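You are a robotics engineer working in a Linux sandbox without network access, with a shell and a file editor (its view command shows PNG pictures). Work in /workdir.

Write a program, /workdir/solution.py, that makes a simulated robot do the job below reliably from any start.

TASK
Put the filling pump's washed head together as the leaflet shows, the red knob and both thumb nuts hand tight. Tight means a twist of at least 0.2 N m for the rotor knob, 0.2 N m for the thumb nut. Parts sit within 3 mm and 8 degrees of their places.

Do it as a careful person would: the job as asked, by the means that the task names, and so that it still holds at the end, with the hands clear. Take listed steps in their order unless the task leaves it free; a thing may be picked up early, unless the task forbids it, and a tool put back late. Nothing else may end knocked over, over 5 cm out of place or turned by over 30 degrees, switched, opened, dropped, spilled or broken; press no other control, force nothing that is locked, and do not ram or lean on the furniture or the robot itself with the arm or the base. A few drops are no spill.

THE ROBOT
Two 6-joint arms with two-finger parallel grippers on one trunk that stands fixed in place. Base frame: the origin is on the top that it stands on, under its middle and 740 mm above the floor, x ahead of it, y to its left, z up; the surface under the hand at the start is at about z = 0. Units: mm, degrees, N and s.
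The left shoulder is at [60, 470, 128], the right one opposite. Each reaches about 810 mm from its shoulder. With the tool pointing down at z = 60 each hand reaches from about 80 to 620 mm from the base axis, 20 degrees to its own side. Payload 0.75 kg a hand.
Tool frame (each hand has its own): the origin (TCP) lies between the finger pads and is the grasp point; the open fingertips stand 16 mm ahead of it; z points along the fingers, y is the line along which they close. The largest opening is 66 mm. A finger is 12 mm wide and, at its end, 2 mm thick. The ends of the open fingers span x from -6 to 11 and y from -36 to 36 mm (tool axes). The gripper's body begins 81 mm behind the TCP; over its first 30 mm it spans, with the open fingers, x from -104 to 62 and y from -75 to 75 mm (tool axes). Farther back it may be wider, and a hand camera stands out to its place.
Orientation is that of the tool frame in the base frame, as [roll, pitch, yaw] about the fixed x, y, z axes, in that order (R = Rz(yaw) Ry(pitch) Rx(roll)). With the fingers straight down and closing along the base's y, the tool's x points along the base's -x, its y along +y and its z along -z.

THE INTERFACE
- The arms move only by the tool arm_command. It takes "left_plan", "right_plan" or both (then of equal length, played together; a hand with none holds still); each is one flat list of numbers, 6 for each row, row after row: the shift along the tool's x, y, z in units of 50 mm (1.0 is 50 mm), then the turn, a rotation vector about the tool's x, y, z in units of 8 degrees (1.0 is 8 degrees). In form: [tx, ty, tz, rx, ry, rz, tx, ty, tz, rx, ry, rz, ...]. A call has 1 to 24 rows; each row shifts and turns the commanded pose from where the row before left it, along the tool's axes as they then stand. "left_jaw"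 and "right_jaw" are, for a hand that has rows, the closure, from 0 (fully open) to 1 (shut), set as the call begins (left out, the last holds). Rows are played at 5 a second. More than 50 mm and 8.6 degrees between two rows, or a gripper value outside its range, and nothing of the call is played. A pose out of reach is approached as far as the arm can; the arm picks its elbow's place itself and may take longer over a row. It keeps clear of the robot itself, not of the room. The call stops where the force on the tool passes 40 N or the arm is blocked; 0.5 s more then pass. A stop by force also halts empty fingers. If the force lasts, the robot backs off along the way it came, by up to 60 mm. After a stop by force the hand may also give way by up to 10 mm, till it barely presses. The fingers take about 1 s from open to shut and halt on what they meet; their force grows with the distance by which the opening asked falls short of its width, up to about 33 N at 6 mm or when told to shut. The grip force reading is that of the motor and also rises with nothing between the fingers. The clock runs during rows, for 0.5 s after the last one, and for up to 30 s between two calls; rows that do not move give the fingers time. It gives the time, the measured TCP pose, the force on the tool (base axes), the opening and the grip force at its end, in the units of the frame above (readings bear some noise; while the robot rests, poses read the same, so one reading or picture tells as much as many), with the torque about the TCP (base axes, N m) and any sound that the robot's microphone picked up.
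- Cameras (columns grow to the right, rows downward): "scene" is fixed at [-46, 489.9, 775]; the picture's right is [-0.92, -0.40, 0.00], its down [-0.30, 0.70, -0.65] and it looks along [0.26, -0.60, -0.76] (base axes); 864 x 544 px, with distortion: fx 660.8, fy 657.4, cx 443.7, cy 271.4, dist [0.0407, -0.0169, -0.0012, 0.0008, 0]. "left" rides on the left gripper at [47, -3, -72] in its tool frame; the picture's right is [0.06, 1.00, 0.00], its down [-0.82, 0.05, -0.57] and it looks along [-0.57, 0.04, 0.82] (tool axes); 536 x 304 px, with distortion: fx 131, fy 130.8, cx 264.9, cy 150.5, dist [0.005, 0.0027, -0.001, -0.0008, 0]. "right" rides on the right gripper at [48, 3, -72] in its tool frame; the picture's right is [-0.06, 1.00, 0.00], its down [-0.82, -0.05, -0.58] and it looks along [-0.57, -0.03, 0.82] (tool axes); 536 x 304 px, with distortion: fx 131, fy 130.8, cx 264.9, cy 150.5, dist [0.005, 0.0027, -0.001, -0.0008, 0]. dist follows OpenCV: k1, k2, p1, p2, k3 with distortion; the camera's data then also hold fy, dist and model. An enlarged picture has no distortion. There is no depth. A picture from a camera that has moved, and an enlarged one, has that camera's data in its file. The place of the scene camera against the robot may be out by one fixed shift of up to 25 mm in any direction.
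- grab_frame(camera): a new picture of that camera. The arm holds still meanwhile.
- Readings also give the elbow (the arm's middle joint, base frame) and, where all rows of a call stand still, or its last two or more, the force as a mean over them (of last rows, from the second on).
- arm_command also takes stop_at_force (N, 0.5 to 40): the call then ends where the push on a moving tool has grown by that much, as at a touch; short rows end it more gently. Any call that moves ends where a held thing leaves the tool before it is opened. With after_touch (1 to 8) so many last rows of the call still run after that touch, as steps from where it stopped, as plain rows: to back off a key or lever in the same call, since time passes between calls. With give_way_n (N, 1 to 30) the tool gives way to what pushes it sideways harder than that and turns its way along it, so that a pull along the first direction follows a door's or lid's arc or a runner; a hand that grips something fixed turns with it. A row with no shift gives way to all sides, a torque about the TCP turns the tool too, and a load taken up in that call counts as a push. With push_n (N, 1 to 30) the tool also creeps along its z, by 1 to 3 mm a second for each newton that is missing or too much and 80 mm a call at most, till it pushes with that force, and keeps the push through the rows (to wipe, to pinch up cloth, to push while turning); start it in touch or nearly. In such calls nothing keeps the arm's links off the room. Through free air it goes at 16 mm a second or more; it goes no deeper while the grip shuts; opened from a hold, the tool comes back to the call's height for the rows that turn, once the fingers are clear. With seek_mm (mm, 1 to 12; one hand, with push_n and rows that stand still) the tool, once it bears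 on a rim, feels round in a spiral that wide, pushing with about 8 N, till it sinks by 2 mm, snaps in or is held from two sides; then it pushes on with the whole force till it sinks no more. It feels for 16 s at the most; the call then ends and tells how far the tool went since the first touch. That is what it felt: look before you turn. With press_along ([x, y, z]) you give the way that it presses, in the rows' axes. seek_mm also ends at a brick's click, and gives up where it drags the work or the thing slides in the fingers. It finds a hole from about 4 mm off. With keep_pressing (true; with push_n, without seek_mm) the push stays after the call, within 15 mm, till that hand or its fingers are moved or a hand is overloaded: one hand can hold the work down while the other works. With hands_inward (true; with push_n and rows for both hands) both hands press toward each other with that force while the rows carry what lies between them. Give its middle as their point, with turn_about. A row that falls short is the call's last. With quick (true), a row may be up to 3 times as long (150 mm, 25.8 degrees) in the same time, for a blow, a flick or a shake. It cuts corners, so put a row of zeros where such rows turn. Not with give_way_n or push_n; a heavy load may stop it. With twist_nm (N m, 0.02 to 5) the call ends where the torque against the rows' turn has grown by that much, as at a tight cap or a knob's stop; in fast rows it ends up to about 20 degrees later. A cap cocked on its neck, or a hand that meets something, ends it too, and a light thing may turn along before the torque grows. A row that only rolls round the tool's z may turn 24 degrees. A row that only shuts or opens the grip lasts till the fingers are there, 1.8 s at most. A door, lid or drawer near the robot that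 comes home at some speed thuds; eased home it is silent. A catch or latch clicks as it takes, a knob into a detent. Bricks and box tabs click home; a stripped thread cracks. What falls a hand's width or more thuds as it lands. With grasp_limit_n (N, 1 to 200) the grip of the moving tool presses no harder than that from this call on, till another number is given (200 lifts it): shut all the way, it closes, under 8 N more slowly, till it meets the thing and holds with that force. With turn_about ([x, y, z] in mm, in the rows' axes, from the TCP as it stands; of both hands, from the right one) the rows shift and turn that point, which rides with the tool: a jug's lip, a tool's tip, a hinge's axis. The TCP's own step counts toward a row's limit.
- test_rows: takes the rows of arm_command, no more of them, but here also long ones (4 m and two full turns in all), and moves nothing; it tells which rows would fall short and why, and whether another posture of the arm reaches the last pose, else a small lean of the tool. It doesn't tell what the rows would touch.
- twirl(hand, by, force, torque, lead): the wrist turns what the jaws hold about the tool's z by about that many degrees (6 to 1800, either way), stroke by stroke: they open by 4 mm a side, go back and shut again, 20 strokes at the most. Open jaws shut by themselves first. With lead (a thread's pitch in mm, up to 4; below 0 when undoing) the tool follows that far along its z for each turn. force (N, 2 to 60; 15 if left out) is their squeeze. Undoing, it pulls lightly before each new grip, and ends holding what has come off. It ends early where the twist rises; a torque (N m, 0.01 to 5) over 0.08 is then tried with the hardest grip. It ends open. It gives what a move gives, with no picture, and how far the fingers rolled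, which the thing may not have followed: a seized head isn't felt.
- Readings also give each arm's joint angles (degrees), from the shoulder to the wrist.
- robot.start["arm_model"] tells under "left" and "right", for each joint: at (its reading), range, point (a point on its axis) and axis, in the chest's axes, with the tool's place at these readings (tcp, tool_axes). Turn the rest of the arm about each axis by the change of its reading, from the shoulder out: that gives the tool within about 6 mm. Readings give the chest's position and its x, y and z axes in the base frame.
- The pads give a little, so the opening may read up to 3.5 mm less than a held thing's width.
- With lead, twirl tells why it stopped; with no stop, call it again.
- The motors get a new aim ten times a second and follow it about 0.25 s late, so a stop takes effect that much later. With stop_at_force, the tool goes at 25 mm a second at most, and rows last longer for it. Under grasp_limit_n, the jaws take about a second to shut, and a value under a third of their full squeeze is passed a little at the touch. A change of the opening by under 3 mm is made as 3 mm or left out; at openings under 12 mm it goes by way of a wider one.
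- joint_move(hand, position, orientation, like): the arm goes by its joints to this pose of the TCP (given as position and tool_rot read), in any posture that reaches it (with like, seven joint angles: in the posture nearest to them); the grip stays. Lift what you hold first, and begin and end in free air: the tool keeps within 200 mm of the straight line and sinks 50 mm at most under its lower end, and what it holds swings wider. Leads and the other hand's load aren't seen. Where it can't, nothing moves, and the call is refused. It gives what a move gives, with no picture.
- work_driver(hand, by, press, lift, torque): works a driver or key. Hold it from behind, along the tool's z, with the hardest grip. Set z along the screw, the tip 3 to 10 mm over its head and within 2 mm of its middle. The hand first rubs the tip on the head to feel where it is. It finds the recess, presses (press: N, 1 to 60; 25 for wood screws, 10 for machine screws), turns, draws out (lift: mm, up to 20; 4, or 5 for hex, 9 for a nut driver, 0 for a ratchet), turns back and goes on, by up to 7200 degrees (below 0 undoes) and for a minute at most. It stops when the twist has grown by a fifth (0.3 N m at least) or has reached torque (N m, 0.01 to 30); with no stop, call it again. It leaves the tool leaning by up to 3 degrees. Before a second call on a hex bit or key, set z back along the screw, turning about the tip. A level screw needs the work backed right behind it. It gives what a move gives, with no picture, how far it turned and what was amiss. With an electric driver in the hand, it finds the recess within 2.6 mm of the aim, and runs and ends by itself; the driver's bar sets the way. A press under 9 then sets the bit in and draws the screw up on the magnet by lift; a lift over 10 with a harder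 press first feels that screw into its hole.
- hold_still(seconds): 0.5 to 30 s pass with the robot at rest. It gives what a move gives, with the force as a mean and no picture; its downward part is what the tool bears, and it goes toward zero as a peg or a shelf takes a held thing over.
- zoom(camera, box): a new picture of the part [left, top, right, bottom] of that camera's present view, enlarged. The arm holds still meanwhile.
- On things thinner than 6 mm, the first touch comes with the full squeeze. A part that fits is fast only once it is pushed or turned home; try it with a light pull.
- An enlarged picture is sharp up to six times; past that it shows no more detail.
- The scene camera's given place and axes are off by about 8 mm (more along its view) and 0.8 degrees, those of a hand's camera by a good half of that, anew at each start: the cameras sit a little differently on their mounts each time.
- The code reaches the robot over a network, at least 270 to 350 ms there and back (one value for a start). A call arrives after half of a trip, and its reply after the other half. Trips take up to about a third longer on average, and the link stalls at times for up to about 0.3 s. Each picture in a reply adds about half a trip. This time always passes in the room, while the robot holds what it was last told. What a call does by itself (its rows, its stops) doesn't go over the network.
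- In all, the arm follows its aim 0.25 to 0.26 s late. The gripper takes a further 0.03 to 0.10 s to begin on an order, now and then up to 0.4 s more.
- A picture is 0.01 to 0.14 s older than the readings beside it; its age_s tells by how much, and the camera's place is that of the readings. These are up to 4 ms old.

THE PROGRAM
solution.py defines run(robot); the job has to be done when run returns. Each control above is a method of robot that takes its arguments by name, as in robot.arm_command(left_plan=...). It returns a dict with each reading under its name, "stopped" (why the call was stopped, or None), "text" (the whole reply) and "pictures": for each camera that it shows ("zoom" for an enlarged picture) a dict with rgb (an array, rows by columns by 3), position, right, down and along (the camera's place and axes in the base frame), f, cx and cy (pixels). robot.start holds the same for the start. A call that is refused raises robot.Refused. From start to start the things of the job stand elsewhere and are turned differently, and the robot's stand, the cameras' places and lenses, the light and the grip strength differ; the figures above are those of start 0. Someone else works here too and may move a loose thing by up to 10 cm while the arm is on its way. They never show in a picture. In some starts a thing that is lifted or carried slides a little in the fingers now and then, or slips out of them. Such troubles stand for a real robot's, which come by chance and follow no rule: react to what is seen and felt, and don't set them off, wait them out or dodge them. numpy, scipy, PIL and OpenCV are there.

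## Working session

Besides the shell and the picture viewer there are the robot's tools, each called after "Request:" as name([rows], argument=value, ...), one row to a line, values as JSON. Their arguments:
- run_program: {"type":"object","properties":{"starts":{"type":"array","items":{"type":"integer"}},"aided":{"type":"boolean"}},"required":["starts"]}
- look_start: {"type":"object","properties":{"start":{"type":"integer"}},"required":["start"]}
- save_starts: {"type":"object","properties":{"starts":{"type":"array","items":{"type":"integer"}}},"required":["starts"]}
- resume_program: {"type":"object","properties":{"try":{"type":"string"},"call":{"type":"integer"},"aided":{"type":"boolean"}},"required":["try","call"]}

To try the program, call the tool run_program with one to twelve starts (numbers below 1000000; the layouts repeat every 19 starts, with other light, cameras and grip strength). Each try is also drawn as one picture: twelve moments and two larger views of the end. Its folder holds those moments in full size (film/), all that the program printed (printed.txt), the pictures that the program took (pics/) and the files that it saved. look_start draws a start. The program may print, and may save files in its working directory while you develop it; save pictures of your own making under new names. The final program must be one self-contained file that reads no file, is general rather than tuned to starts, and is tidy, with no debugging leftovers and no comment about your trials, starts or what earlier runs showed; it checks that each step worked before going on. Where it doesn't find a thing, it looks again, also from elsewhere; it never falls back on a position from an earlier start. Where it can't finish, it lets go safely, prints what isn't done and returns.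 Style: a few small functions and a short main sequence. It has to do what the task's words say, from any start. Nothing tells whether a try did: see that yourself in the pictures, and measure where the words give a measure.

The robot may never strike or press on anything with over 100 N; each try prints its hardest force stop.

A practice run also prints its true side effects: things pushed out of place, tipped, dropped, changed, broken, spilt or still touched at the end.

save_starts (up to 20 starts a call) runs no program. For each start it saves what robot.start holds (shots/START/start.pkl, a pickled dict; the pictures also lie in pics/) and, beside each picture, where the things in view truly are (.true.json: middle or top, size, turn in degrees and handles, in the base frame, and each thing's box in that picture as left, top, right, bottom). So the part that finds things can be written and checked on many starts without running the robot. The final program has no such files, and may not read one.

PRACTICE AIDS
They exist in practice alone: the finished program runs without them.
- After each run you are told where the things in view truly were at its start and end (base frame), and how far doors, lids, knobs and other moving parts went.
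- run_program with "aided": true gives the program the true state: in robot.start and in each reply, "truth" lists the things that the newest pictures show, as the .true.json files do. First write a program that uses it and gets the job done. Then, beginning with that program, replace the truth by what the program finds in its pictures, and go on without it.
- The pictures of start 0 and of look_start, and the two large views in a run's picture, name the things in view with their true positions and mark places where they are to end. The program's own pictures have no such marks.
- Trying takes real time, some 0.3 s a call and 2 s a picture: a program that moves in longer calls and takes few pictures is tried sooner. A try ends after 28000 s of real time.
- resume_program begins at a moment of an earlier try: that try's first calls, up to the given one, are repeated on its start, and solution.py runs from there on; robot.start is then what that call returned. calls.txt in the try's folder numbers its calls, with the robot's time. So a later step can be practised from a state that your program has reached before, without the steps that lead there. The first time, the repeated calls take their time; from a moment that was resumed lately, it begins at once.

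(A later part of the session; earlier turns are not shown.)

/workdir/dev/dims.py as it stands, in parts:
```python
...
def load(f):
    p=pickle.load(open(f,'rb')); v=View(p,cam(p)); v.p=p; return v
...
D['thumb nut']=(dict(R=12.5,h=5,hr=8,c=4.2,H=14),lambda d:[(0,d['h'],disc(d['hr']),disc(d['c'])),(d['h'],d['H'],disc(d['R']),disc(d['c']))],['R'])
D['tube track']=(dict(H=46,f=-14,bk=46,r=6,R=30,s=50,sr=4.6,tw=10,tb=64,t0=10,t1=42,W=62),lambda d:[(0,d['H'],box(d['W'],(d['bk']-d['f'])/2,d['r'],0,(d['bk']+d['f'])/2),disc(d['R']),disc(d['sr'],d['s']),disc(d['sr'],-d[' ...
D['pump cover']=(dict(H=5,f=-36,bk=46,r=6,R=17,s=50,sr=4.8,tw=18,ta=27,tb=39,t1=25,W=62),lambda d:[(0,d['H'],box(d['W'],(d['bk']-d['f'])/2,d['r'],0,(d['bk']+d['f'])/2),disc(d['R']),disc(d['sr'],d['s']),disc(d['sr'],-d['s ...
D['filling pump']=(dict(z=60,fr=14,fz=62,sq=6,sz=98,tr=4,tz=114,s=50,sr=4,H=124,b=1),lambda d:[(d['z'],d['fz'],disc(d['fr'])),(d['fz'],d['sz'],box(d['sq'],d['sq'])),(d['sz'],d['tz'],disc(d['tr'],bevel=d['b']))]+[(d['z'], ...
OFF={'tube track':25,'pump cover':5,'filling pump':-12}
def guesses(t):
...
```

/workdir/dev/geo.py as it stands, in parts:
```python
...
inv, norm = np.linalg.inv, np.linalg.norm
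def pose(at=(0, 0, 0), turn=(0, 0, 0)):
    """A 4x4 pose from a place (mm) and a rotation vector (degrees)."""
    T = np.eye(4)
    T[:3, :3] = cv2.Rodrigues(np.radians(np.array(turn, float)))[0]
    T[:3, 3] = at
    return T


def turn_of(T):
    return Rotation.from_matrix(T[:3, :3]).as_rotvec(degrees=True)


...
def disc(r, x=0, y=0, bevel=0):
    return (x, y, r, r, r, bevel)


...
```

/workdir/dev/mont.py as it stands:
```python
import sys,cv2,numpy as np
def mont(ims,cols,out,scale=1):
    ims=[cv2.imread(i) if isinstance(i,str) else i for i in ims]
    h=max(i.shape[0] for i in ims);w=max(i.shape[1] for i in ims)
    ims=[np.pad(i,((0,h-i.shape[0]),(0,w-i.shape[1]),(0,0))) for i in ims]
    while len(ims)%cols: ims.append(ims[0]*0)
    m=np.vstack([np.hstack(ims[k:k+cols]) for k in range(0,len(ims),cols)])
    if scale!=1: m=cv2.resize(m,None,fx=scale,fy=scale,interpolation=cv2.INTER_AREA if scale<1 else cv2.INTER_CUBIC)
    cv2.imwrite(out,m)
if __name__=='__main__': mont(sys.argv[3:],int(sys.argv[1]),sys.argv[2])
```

View /tmp/a.png

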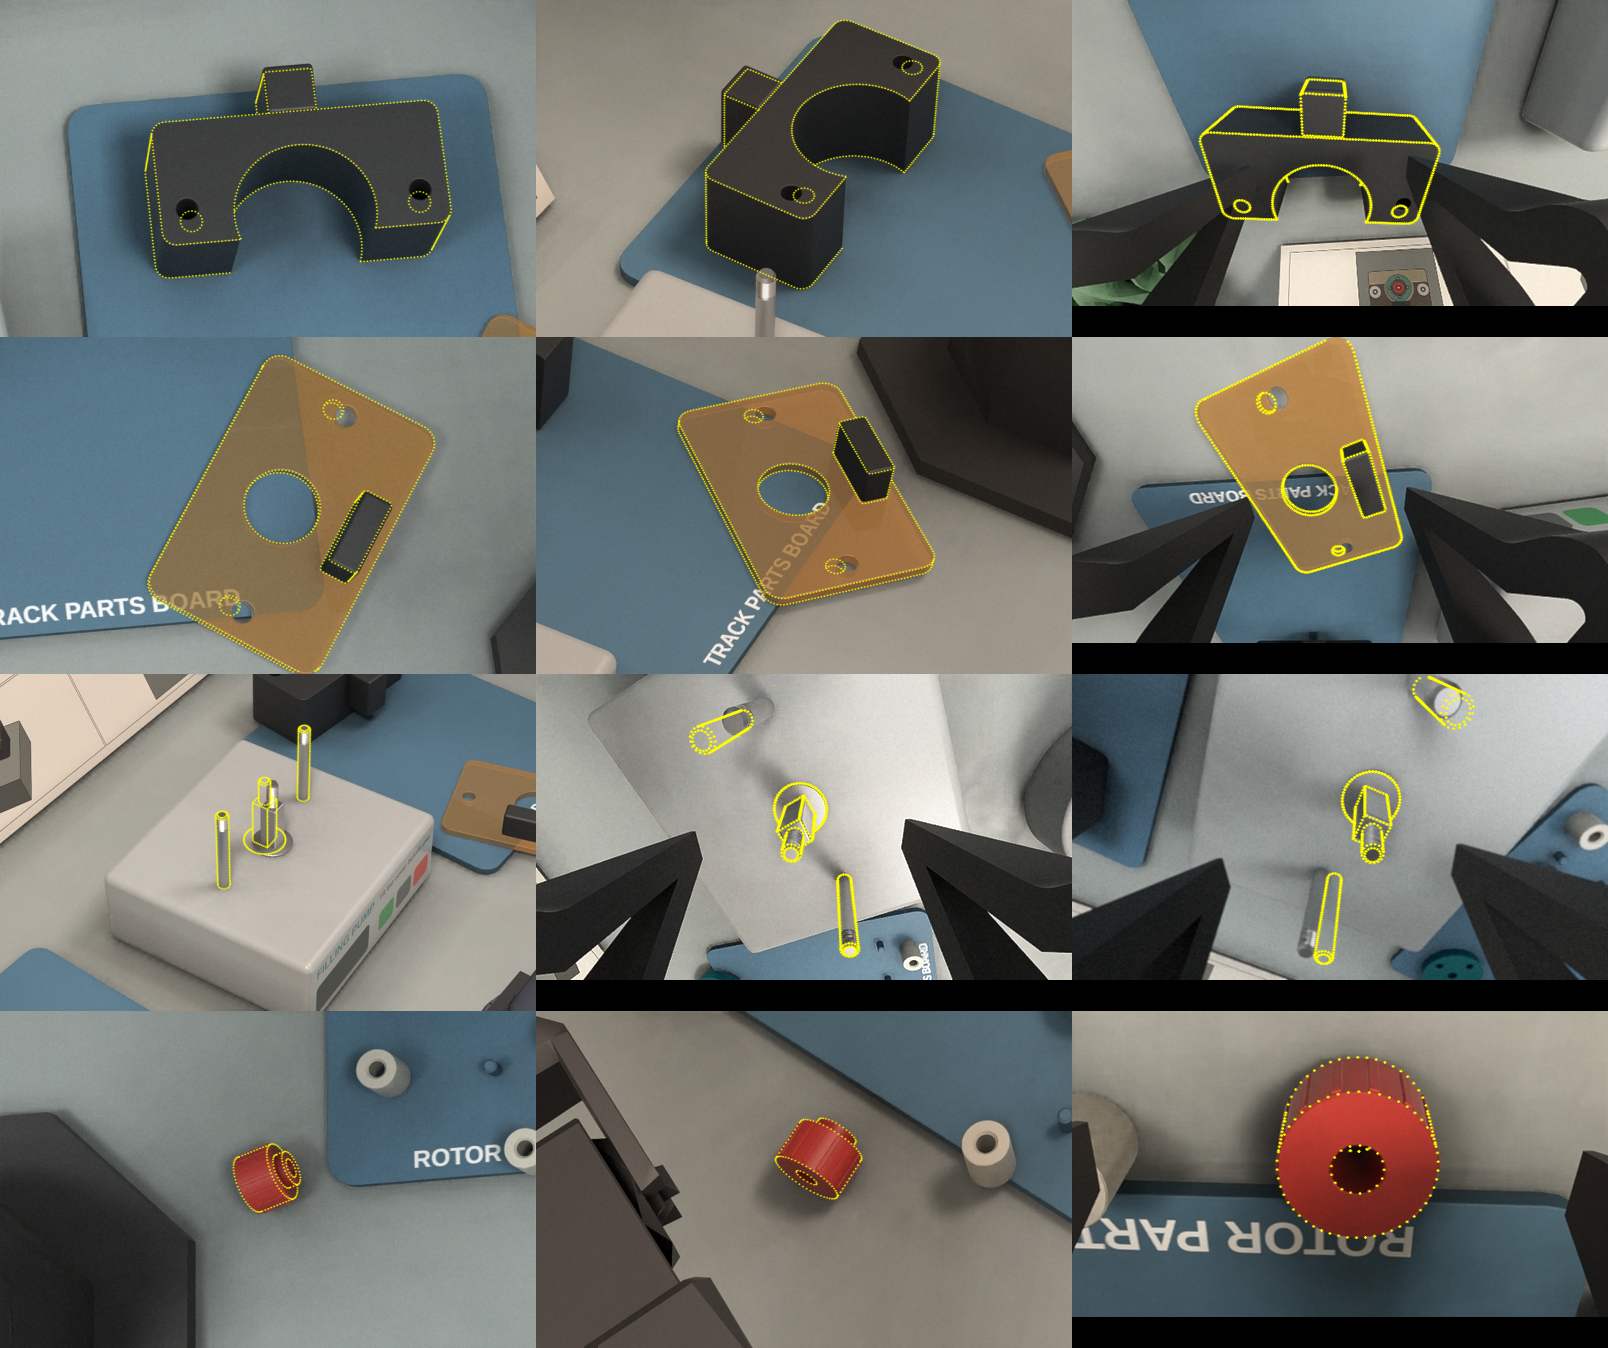

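```bash
cd /workdir; python3 - <<'EOF'
s=open('dev/dims.py').read()
s=s.replace("disc(d['sr'],d['s']),disc(d['sr'],-d['s'])","disc(d['sr'],d['s'],d['sy']),disc(d['sr'],-d['s'],d['sy'])")
s=s.replace("dict(H=46,f=-14,bk=46,r=6,R=30,s=50,sr=4.6,tw=10,tb=64,t0=10,t1=42,W=62)","dict(H=45.5,f=-10,bk=46,r=6,R=30.5,s=49,sy=6,sr=4.6,tw=10,tb=67.5,t0=10,t1=42,W=62)")
s=s.replace("dict(H=5,f=-36,bk=46,r=6,R=17,s=50,sr=4.8,tw=18,ta=27,tb=39,t1=25,W=62)","dict(H=4.5,f=-36,bk=46,r=8,R=16.5,s=49,sy=6,sr=4.8,tw=17.5,ta=26.5,tb=39.5,t1=24,W=62)")
s=s.replace("dict(z=60,fr=14,fz=62,sq=6,sz=98,tr=4,tz=114,s=50,sr=4,H=124,b=1)","dict(z=60,fr=14,fz=62,sq=6,sz=97,tr=4,tz=115,s=49,sy=6,sr=4,H=124,b=1)").replace("k*d['s'],0,d['b'])) for k in (1,-1)],['H','s'])","k*d['s'],d['sy'],d['b'])) for k in (1,-1)],['H','s'])")
s=s.replace("OFF={'tube track':25","OFF={'tube track':29")
open('dev/dims.py','w').write(s)
EOF
for k in track cover pump; do python3 dev/dims.py $k 2>&1 | tail -3; done; python3 - <<'EOF'
import cv2,numpy as np
a=[cv2.imread(f'/tmp/d_{k}.png') for k in ('track','cover','pump','nut','rotor')]
cv2.imwrite('/tmp/a.png',np.vstack([a[0][337:674],a[2][337:674],a[2][674:],a[3][337:674],a[4][337:674]]))
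import pickle,sys
sys.path.insert(0,'dev')
from geo import *
np.set_printoptions(suppress=True,precision=1,linewidth=200)
for f,X,sc,t in pickle.load(open('/tmp/obs_pump.pkl','rb')):
    G=pose(t['centre'],(0,0,t['yaw']))@pose((0,12,-62))
    p=pickle.load(open(f,'rb'))
    # true tool pose implied
    T=p['T']; Tt=G@inv(X)@T
    print(f[14:],round(sc,2),'dpos',Tt[:3,3]-T[:3,3],'drot',turn_of(Tt@inv(T)))
EOF
```

```text
tube track {'H': 45.26, 'f': -9.87, 'bk': 45.92, 'r': 6.21, 'R': 30.54, 's': 50.09, 'sy': 6.03, 'sr': 4.6, 'tw': 10.55, 'tb': 67.71, 't0': 11.96, 't1': 44.63, 'W': 62.0} scores [0.76, 0.9, 0.74, 0.86, 0.78, 0.83, 0.86, 0.83, 0.89, 0.82, 0.77, 0.89, 0.82, 0.82]
pump cover {'H': 4.38, 'f': -35.96, 'bk': 46.0, 'r': 8.31, 'R': 16.47, 's': 50.04, 'sy': 6.01, 'sr': 4.67, 'tw': 17.49, 'ta': 26.39, 'tb': 39.65, 't1': 23.99, 'W': 62.0} scores [0.77, 0.8, 0.88, 0.8, 0.79, 0.8, 0.84, 0.8, 0.86, 0.8, 0.83, 0.79, 0.74, 0.77]
filling pump {'z': 63.2, 'fr': 13.44, 'fz': 65.68, 'sq': 5.59, 'sz': 97.72, 'tr': 3.84, 'tz': 115.7, 's': 49.0, 'sy': 5.87, 'sr': 3.88, 'H': 124.0, 'b': 1.0} scores [0.65, 0.68, 0.6, 0.62, 0.76, 0.82, 0.64, 0.72, 0.68, 0.65, 0.65, 0.77, 0.8, 0.62, 0.71, 0.38, 0.67, 0.7, 0.44, 0.72, 0.63, 0.72, 0.66, 0.47, 0.67, 0.59, 0.83, 0.46, 0.51, 0.73, 0.59, 0.7, 0.83, 0.81, 0.62, 0.72, 0.68, 0.69, 0.38, 0.78, 0.48, 0.39, 0.58, 0.72]
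004_start18/s_pump.pkl 0.65 dpos [  7.1  -6.1 -29.4] drot [ 0.6 -0.   0.3]
004_start2/s_pump.pkl 0.68 dpos [ 18.7  -5.1 -20.5] drot [ 0.2 -0.6 -0.8]
005_start14/pump-15_2.5.pkl 0.6 dpos [ 9.6 13.8  0.9] drot [ 1.6 -2.   0.4]
005_start14/pump-60_2.5.pkl 0.62 dpos [12.8 11.6  1. ] drot [ 1.6 -1.9  0.2]
005_start14/pump120_2.5.pkl 0.76 dpos [4.5 6.6 0.3] drot [ 1.3 -1.7  0.3]
005_start14/pump165_2.5.pkl 0.82 dpos [7.5 4.6 0.5] drot [ 1.2 -1.9  0.2]
005_start14/pump30_2.5.pkl 0.64 dpos [ 6.2 13.1  0.4] drot [ 1.8 -1.9  0.2]
005_start14/pump75_2.5.pkl 0.72 dpos [ 4.1 10.   0.6] drot [ 1.6 -1.6  0.3]
005_start14/s_pump.pkl 0.68 dpos [ 26.2  -8.1 -20.6] drot [-0.1 -0.4 -0.8]
005_start15/pump-15_2.5.pkl 0.65 dpos [-7.9 -0.3  6.8] drot [-1.9 -3.3  1.5]
005_start15/pump-60_2.5.pkl 0.65 dpos [-7.  -0.   6.8] drot [-2.  -3.   1.4]
005_start15/pump120_2.5.pkl 0.77 dpos [-6.4 -1.9  6.9] drot [-1.7 -2.6  1.5]
005_start15/pump165_2.5.pkl 0.8 dpos [-6.1 -1.6  6.9] drot [-1.8 -2.7  1.4]
005_start15/pump30_2.5.pkl 0.62 dpos [-7.6 -1.2  6.7] drot [-1.6 -3.3  1.4]
005_start15/pump75_2.5.pkl 0.71 dpos [-7.  -2.   7.3] drot [-1.5 -2.7  1.4]
005_start15/s_pump.pkl 0.38 dpos [-32.8  15.3  28.6] drot [3.3 2.2 0.8]
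005_start18/pump-15_2.5.pkl 0.67 dpos [ 2.9 -8.2 -2.1] drot [-0.5 -4.8  4.1]
005_start18/pump-60_2.5.pkl 0.7 dpos [ 2.6 -6.8 -2.1] drot [-0.4 -4.8  3.9]
005_start18/pump120_2.5.pkl 0.44 dpos [ 10.2 -13.6   5.2] drot [ 0.5 -1.8  0.6]
005_start18/pump165_2.5.pkl 0.72 dpos [ 6.4 -6.2 -1.6] drot [-1.3 -4.5  3.9]
005_start18/pump30_2.5.pkl 0.63 dpos [ 4.2 -9.2 -2. ] drot [-0.1 -4.4  4.1]
005_start18/pump75_2.5.pkl 0.72 dpos [ 6.  -8.8 -1.9] drot [-0.6 -3.9  4.1]
005_start18/s_pump.pkl 0.66 dpos [  6.9  -6.2 -27.8] drot [0.5 0.3 0.3]
005_start2/pump-15_2.5.pkl 0.47 dpos [3.2 8.8 3.7] drot [ 1.6 -2.3 -0.1]
005_start2/pump-60_2.5.pkl 0.67 dpos [ 2.6  9.4 -1.2] drot [ 2.2 -1.7  4.5]
005_start2/pump120_2.5.pkl 0.59 dpos [10.6 11.1 -0.5] drot [ 2.2 -2.2 -1.5]
005_start2/pump165_2.5.pkl 0.83 dpos [ 7.9 14.7 -1.1] drot [ 2.6 -1.8  4.6]
005_start2/pump30_2.5.pkl 0.46 dpos [10.6  7.6 -1.7] drot [ 2.5 -0.9  2.4]
005_start2/pump75_2.5.pkl 0.51 dpos [9.8 6.4 4.2] drot [ 3.2 -2.3 -0.1]
005_start2/s_pump.pkl 0.73 dpos [ 19.2  -2.9 -20.3] drot [ 0.3 -0.5 -0.7]
005_start4/pump-15_2.5.pkl 0.59 dpos [12.   3.5 -3.2] drot [ 0.1 -1.6  2.1]
005_start4/pump-60_2.5.pkl 0.7 dpos [10.2  2.7 -3.2] drot [ 0.1 -1.9  1.9]
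005_start4/pump120_2.5.pkl 0.83 dpos [10.1  6.3 -3.3] drot [ 0.4 -1.2  2. ]
005_start4/pump165_2.5.pkl 0.81 dpos [ 8.7  5.8 -3.4] drot [ 0.  -1.2  2. ]
005_start4/pump30_2.5.pkl 0.62 dpos [11.9  4.2 -3.3] drot [ 0.9 -1.7  1.9]
005_start4/pump75_2.5.pkl 0.72 dpos [11.4  5.6 -3. ] drot [ 0.6 -1.5  2.1]
005_start4/s_pump.pkl 0.68 dpos [ 19.2 -24.6 -26.4] drot [ 0.   0.1 -0.3]
005_start8/pump-15_2.5.pkl 0.69 dpos [ 4.4 10.  -9.9] drot [-1.7 -3.3  0.7]
005_start8/pump-60_2.5.pkl 0.38 dpos [-8.1 15.4  3.9] drot [-2.1 -2.5 -2.5]
005_start8/pump120_2.5.pkl 0.78 dpos [  1.1  23.9 -10.5] drot [-0.5 -3.5  0.6]
005_start8/pump165_2.5.pkl 0.48 dpos [ 3.6 21.9  3.4] drot [-0.1  0.3  1.4]
005_start8/pump30_2.5.pkl 0.39 dpos [ 1.6 10.8 -1.6] drot [ 0.7 -6.2  1.9]
005_start8/pump75_2.5.pkl 0.58 dpos [  5.7  21.3 -10.5] drot [-1.3 -3.8  0.9]
005_start8/s_pump.pkl 0.72 dpos [ 22.   -3.2 -26.4] drot [-0.5  0.1  0.6]
```

View /tmp/a.png

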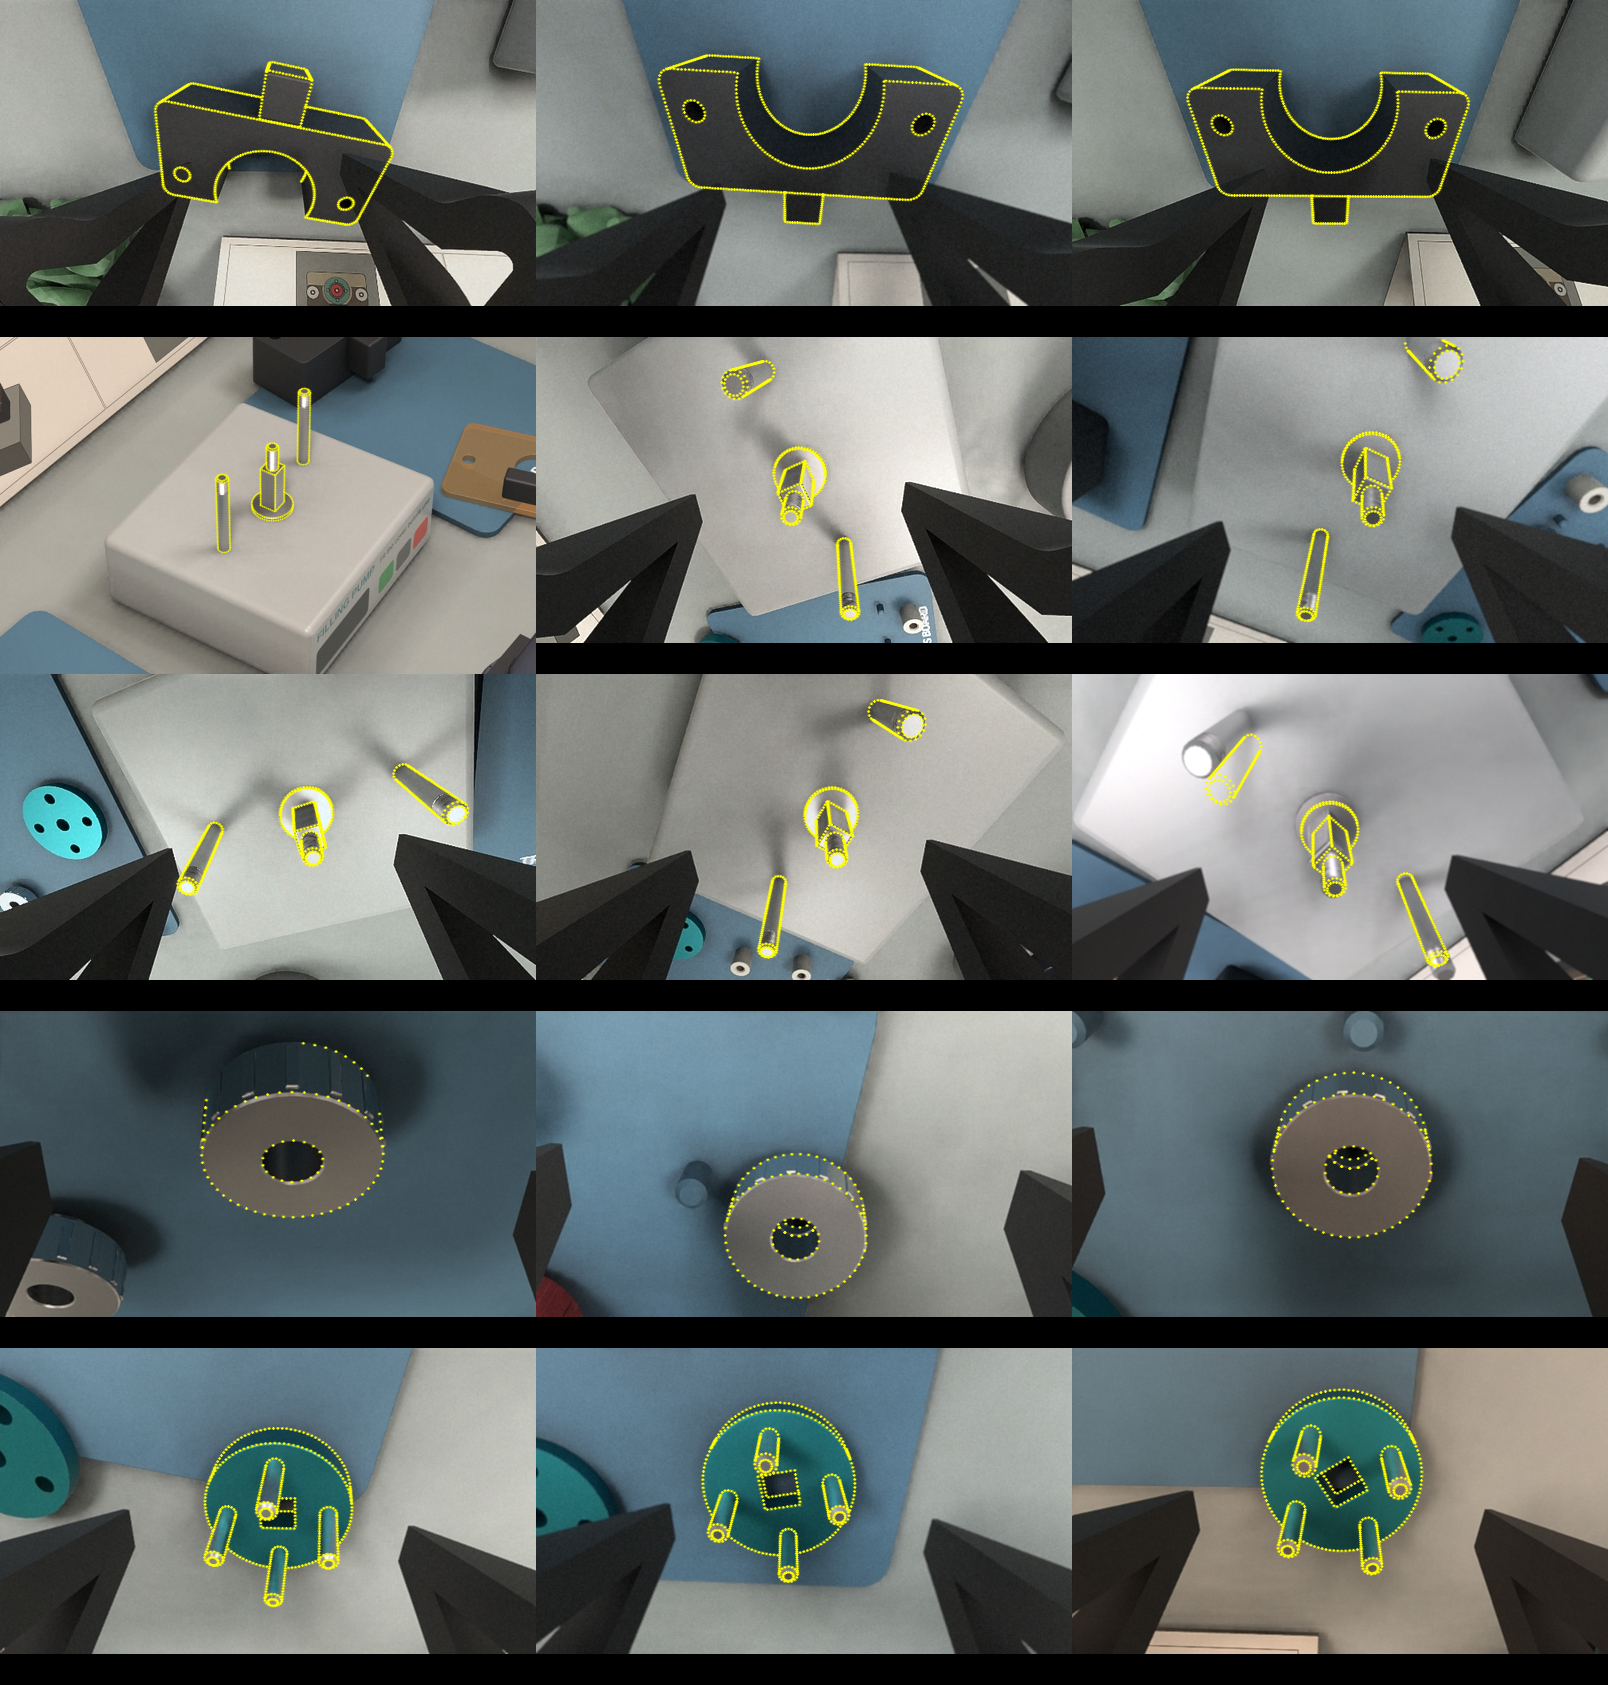

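```bash
cd /workdir; ls; ls dev; cat dev/geo.py
```

```text
dev
pics
runs
shots
solution.py
start0
dims.py
e1.py
e2.py
geo.py
lib0.py
mont.py
import numpy as np
import cv2
from numpy.lib.stride_tricks import sliding_window_view
from scipy.spatial.transform import Rotation

UP = np.array([0.0, 0.0, 1.0])
inv, norm = np.linalg.inv, np.linalg.norm


def pose(at=(0, 0, 0), turn=(0, 0, 0)):
    """A 4x4 pose from a place (mm) and a rotation vector (degrees)."""
    T = np.eye(4)
    T[:3, :3] = cv2.Rodrigues(np.radians(np.array(turn, float)))[0]
    T[:3, 3] = at
    return T


def turn_of(T):
    return Rotation.from_matrix(T[:3, :3]).as_rotvec(degrees=True)


def carry(T, points):
    return np.asarray(points, float) @ T[:3, :3].T + T[:3, 3]


def moved(T, shift=(0, 0, 0), turn=(0, 0, 0), about=None):
    """T turned about a point (its own origin by default) and shifted, in the outer axes."""
    about = T[:3, 3] if about is None else np.asarray(about)
    return pose(about + shift, turn) @ pose(-about) @ T


def swing(a, b):
    """The shortest rotation vector that takes direction a to direction b."""
    axis = np.cross(a, b)
    return np.degrees(np.arctan2(norm(axis), a @ b)) * axis / (norm(axis) + 1e-12)


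def wrap(angle, period=360):
    return (angle + period / 2) % period - period / 2


def box(hx, hy, r=0.01, x=0, y=0, bevel=0):
    return (x, y, hx, hy, r, bevel)


def disc(r, x=0, y=0, bevel=0):
    return (x, y, r, r, r, bevel)


def outside(shape, p):
    """Signed distance of points from a rounded rectangle."""
    x, y, hx, hy, r, _ = shape
    a, b = np.abs(p[..., 0] - x) - hx + r, np.abs(p[..., 1] - y) - hy + r
    return np.hypot(np.maximum(a, 0), np.maximum(b, 0)) + np.minimum(np.maximum(a, b), 0) - r


def rim(shape, step):
    """Points round a rounded rectangle, and the outward normals there."""
    x, y, hx, hy, r, _ = shape
    a = (np.arange(4)[:, None] + np.linspace(0, 1, 17)).ravel() * np.pi / 2
    n = np.c_[np.cos(a), np.sin(a)]
    p = np.repeat([[1, 1], [-1, 1], [-1, -1], [1, -1]], 17, 0) * [hx - r, hy - r] + r * n + [x, y]
    ring = np.c_[p, n][np.arange(69) % 68]
    s = np.r_[0, np.cumsum(norm(np.diff(ring[:, :2], axis=0), axis=1))]
    count = COUNT(max(16, round(s[-1] / step)))
    at = (np.arange(count) + 0.5) * s[-1] / count
    out = np.stack([np.interp(at, s, c) for c in ring.T], 1)
    return out[:, :2], out[:, 2:]

COUNT = lambda n: n


class Model:
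    """A thing made of upright prisms, each given as (bottom, top, outline, holes...)."""

    def __init__(self, solids, step=1.5):
        self.solids, self.step = solids, step
        rims, self.walls = [], []
        for z0, z1, *loops in solids:
            for k, shape in enumerate(loops):
                p, n = rim(shape, step)
                keep = np.abs(self.section(loops, p)) < 0.1
                p, n, bevel = p[keep], n[keep], shape[5]
                levels = [(z0, 0), (z1 - bevel, 0)] + [(z1, bevel if k else -bevel)] * int(bevel > 0)
                for z, out in levels:
                    rims.append(np.c_[p + out * n, np.full(len(p), z), -n[:, 1], n[:, 0], np.zeros(len(p))])
            if z1 - z0 > 3:
                self.walls.append((loops[0], np.linspace(z0 + 0.7, z1 - 0.7 - loops[0][5], COUNT(int((z1 - z0) / step) + 1))))
        self.rims = np.vstack(rims)
        self.low, self.high = self.rims[:, :3].min(0), self.rims[:, :3].max(0)
        self.middle = (self.low + self.high) / 2

    @staticmethod
    def section(loops, p, under_top=9.0):
        d = outside(loops[0], p) + np.maximum(loops[0][5] - under_top, 0)
        for hole in loops[1:]:
            d = np.maximum(d, np.maximum(hole[5] - under_top, 0) - outside(hole, p))
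        return d

    def distance(self, p):
        """Roughly how far points lie outside the thing."""
        return np.min([np.maximum(self.section(loops, p), np.maximum(z0 - p[..., 2], p[..., 2] - z1))
                       for z0, z1, *loops in self.solids], 0)

    def edges(self, eye):
        """Points and directions of the rims and of the walls' outlines as seen from eye."""
        out = [self.rims]
        for (x, y, hx, hy, r, _), z in self.walls:
            corners = np.array([[1, 1], [-1, 1], [-1, -1], [1, -1]]) * [hx - r, hy - r] + [x, y]
            if r > 0.9:
                d = eye[:2] - corners
                toward = np.arctan2(d[:, 1], d[:, 0])
                off = wrap(toward - toward[0], 2 * np.pi)
                spread = np.arccos(np.minimum(r / (norm(d, axis=1) + 1e-9), 1))
                ends = [off.argmin(), off.argmax()]
                a = toward[ends] + spread[ends] * [1, -1]
                corners = corners[ends] + r * np.c_[np.cos(a), np.sin(a)]
            out += [np.c_[np.tile(c, (len(z), 1)), z, np.tile(UP, (len(z), 1))] for c in corners]
        return np.vstack(out)

    def hides(self, points, eye):
        """Which of the points the thing hides from eye (all in its own frame)."""
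        hidden = np.zeros(len(points), bool)
        ray = eye - points
        ray = ray / norm(ray, axis=1)[:, None] + 1e-9
        for z0, z1, *loops in self.solids:
            x, y, hx, hy = loops[0][:4]
            a, b = ([x - hx, y - hy, z0] - points) / ray, ([x + hx, y + hy, z1] - points) / ray
            enter, leave = np.maximum(np.minimum(a, b).max(1), 0.3), np.maximum(a, b).min(1)
            i = np.flatnonzero((leave > enter + 0.05) & ~hidden)
            t = enter[i, None] + (leave - enter)[i, None] * np.array([0.02, 0.1, 0.22, 0.36, 0.5, 0.64, 0.78, 0.9, 0.98])
            p = points[i, None] + t[..., None] * ray[i, None]
            hidden[i] = (self.section(loops, p, z1 - p[..., 2]) < -0.12).any(1)
        return hidden


class View:
    """An enlarged picture, with the pose of its camera."""

    def __init__(self, picture, camera):
        self.rgb, self.camera = picture["rgb"], camera
        self.f, self.centre = picture["f"], np.array([picture["cx"], picture["cy"]])
        self.tone = cv2.GaussianBlur(np.log(self.rgb.astype(np.float32) + 30), (0, 0), 0.8)
        self.free = np.zeros(self.rgb.shape[:2], np.uint8)
        self.free[3:-3, 3:-3] = 1
        self.maps = {}

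    def pixel(self, points):
        p = carry(inv(self.camera), points)
        return self.f * p[..., :2] / np.maximum(p[..., 2:], 1) + self.centre

    def scale(self, point):
        """Pixels to the millimetre at that point."""
        return self.f / max(carry(inv(self.camera), point)[2], 1)

    def ground(self, pixel, z):
        """Where the ray through a pixel meets the height z."""
        d = (np.asarray(pixel, float) - self.centre) / self.f
        ray = np.concatenate([d, np.ones_like(d[..., :1])], -1) @ self.camera[:3, :3].T
        return self.camera[:3, 3] + ray * (z - self.camera[2, 3]) / np.minimum(ray[..., 2:], -1e-3)

    def shows(self, pixel):
        return sample(self.free, pixel[None], cv2.INTER_NEAREST)[0] > 0

    def contour(self, model, X, blockers=()):
        """The edge points of a thing at X that should be in sight, their pixels and normals."""
        eye = self.camera[:3, 3]
        edges = model.edges(carry(inv(X), eye))
        P = carry(X, edges[:, :3])
        uv = self.pixel(P)
        along = self.pixel(P + edges[:, 3:] @ X[:3, :3].T * 0.1) - uv
        i = np.flatnonzero(self.shows(uv))
        for other, Y in [(model, X), *blockers]:
            i = i[~other.hides(carry(inv(Y), P[i]), carry(inv(Y), eye))]
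        self.index = i
        return edges[i, :3], uv[i], along[i, ::-1] * [1, -1] / (norm(along[i], axis=1)[:, None] + 1e-9)

    def profiles(self, uv, n, reach):
        """Edge strength across each contour point, from -reach to +reach pixels."""
        s = np.arange(-reach - 1, reach + 2)[None, :, None]
        line = uv[:, None] + s * n[:, None]
        side = (n[:, ::-1] * [1, -1])[:, None]
        tone = sum(sample(self.tone, line + k * side) for k in (-1.5, 0, 1.5)) / 3
        slope = norm(tone[:, 2:] - tone[:, :-2], axis=2) / 2
        return slope * sample(self.free, line[:, 1:-1], cv2.INTER_NEAREST)


def sample(image, pixels, mode=cv2.INTER_LINEAR):
    return cv2.remap(image, pixels.astype(np.float32), None, mode)


FAINT = 0.012


def peaks(slope):
    """Place (to a fraction of a pixel) and weight of each local maximum in the profiles."""
    a, b, c = slope[:, :-2], slope[:, 1:-1], slope[:, 2:]
    at = np.arange(b.shape[1]) - b.shape[1] // 2 + np.clip((c - a) / (2 * (2 * b - a - c) + 1e-9), -0.5, 0.5)
    return at, ((b >= a) & (b > c)) * b ** 2 / (b ** 2 + (2 * FAINT) ** 2)


def refine(view, model, X, blockers=(), slack=(5, 5), reach=(8, 4, 3)):
    """Fit a thing's edges to the picture. Gives its pose and the share of the edges that agree."""
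    prior = np.repeat([1 / slack[0], 1 / slack[1]], 3) ** 2
    total = np.zeros(6)
    for width in reach:
        P, uv, n = view.contour(model, X, blockers)
        if len(P) < 15:
            return X, 0.0
        at, weight = peaks(view.profiles(uv, n, width + 2))
        middle = carry(X, model.middle)
        J = np.stack([((view.pixel(carry(moved(X, d[:3], d[3:], middle), P)) - uv) * n).sum(1) / 0.05
                      for d in np.eye(6) * 0.05], 1)
        step, rows = np.zeros(6), np.arange(len(P))
        for sigma in np.geomspace(width * 0.6, max(width * 0.2, 0.7), 5):
            w = weight * np.exp(-0.5 * ((at - (J @ step)[:, None]) / sigma) ** 2)
            best = w.argmax(1)
            w = w[rows, best]
            A = J.T * w / (4 * sigma ** 2)
            step = np.linalg.solve(A @ J + np.diag(prior), A @ at[rows, best] - prior * total)
        X, total = moved(X, step[:3], step[3:], middle), total + step
    view.last = (P, uv, n, at[rows, best], w)
    return X, w.mean()


def edge_maps(view, shrink):
    """The picture's edges sorted into 12 directions, at a smaller scale and spread out a little."""
    if shrink not in view.maps:
        small = cv2.resize(view.tone, None, fx=1 / shrink, fy=1 / shrink, interpolation=cv2.INTER_AREA)
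        gx, gy = (cv2.Scharr(small, cv2.CV_32F, *d) / 32 for d in ((1, 0), (0, 1)))
        xx, yy, xy = (gx * gx).sum(2), (gy * gy).sum(2), (gx * gy).sum(2)
        angle, power = np.arctan2(2 * xy, xx - yy), xx + yy
        power = power / (power + 0.5 * cv2.blur(power, (7, 7)) + FAINT ** 2)
        power *= cv2.resize(view.free, power.shape[::-1], interpolation=cv2.INTER_NEAREST)
        maps = np.stack([power * np.exp(5 * (np.cos(angle - k * np.pi / 6) - 1)) for k in range(12)])
        view.maps[shrink] = np.stack([cv2.GaussianBlur(m, (0, 0), 0.8) for m in maps - maps.mean(0)]).astype(np.float32)
    return view.maps[shrink]


def match(view, model, guesses, reach, grain=0.7, blockers=(), slack=(8, 8), keep=4):
    """Slide each guess over the picture by up to reach mm, refine the likeliest; best first."""
    scale = view.scale(carry(guesses[0], model.middle))
    shrink = max(1, round(scale * grain))
    r = int(reach * scale / shrink) + 1
    windows = sliding_window_view(np.pad(edge_maps(view, shrink), ((0, 0), (r, r + 1), (r, r + 1))), (2 * r + 1,) * 2, (1, 2))
    found = []
    for X in guesses:
        _, uv, n = view.contour(model, X, blockers)
        if len(uv) < 15:
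            continue
        u, v = ((uv + 0.5) / shrink).astype(int).T
        k = np.round(np.arctan2(n[:, 1], n[:, 0]) * 12 / np.pi).astype(int) % 12
        score = windows[k, v, u].sum(0) / (len(k) + 20)
        middle = carry(X, model.middle)
        for _ in range(1 if len(guesses) > 3 else 3):
            _, top, _, at = cv2.minMaxLoc(score)
            cv2.circle(score, at, 4, -1, -1)
            shift = view.ground(view.pixel(middle) + (np.array(at) - r) * shrink, middle[2]) - middle
            found.append((top, moved(X, shift)))
    found.sort(key=lambda f: -f[0])
    fits = [refine(view, model, X, blockers, slack, (3 * shrink + 2, 2 * shrink + 1, 4, 3)) for _, X in found[:keep]]
    return sorted(fits, key=lambda f: -f[1]) or [(guesses[0], 0.0)]
```

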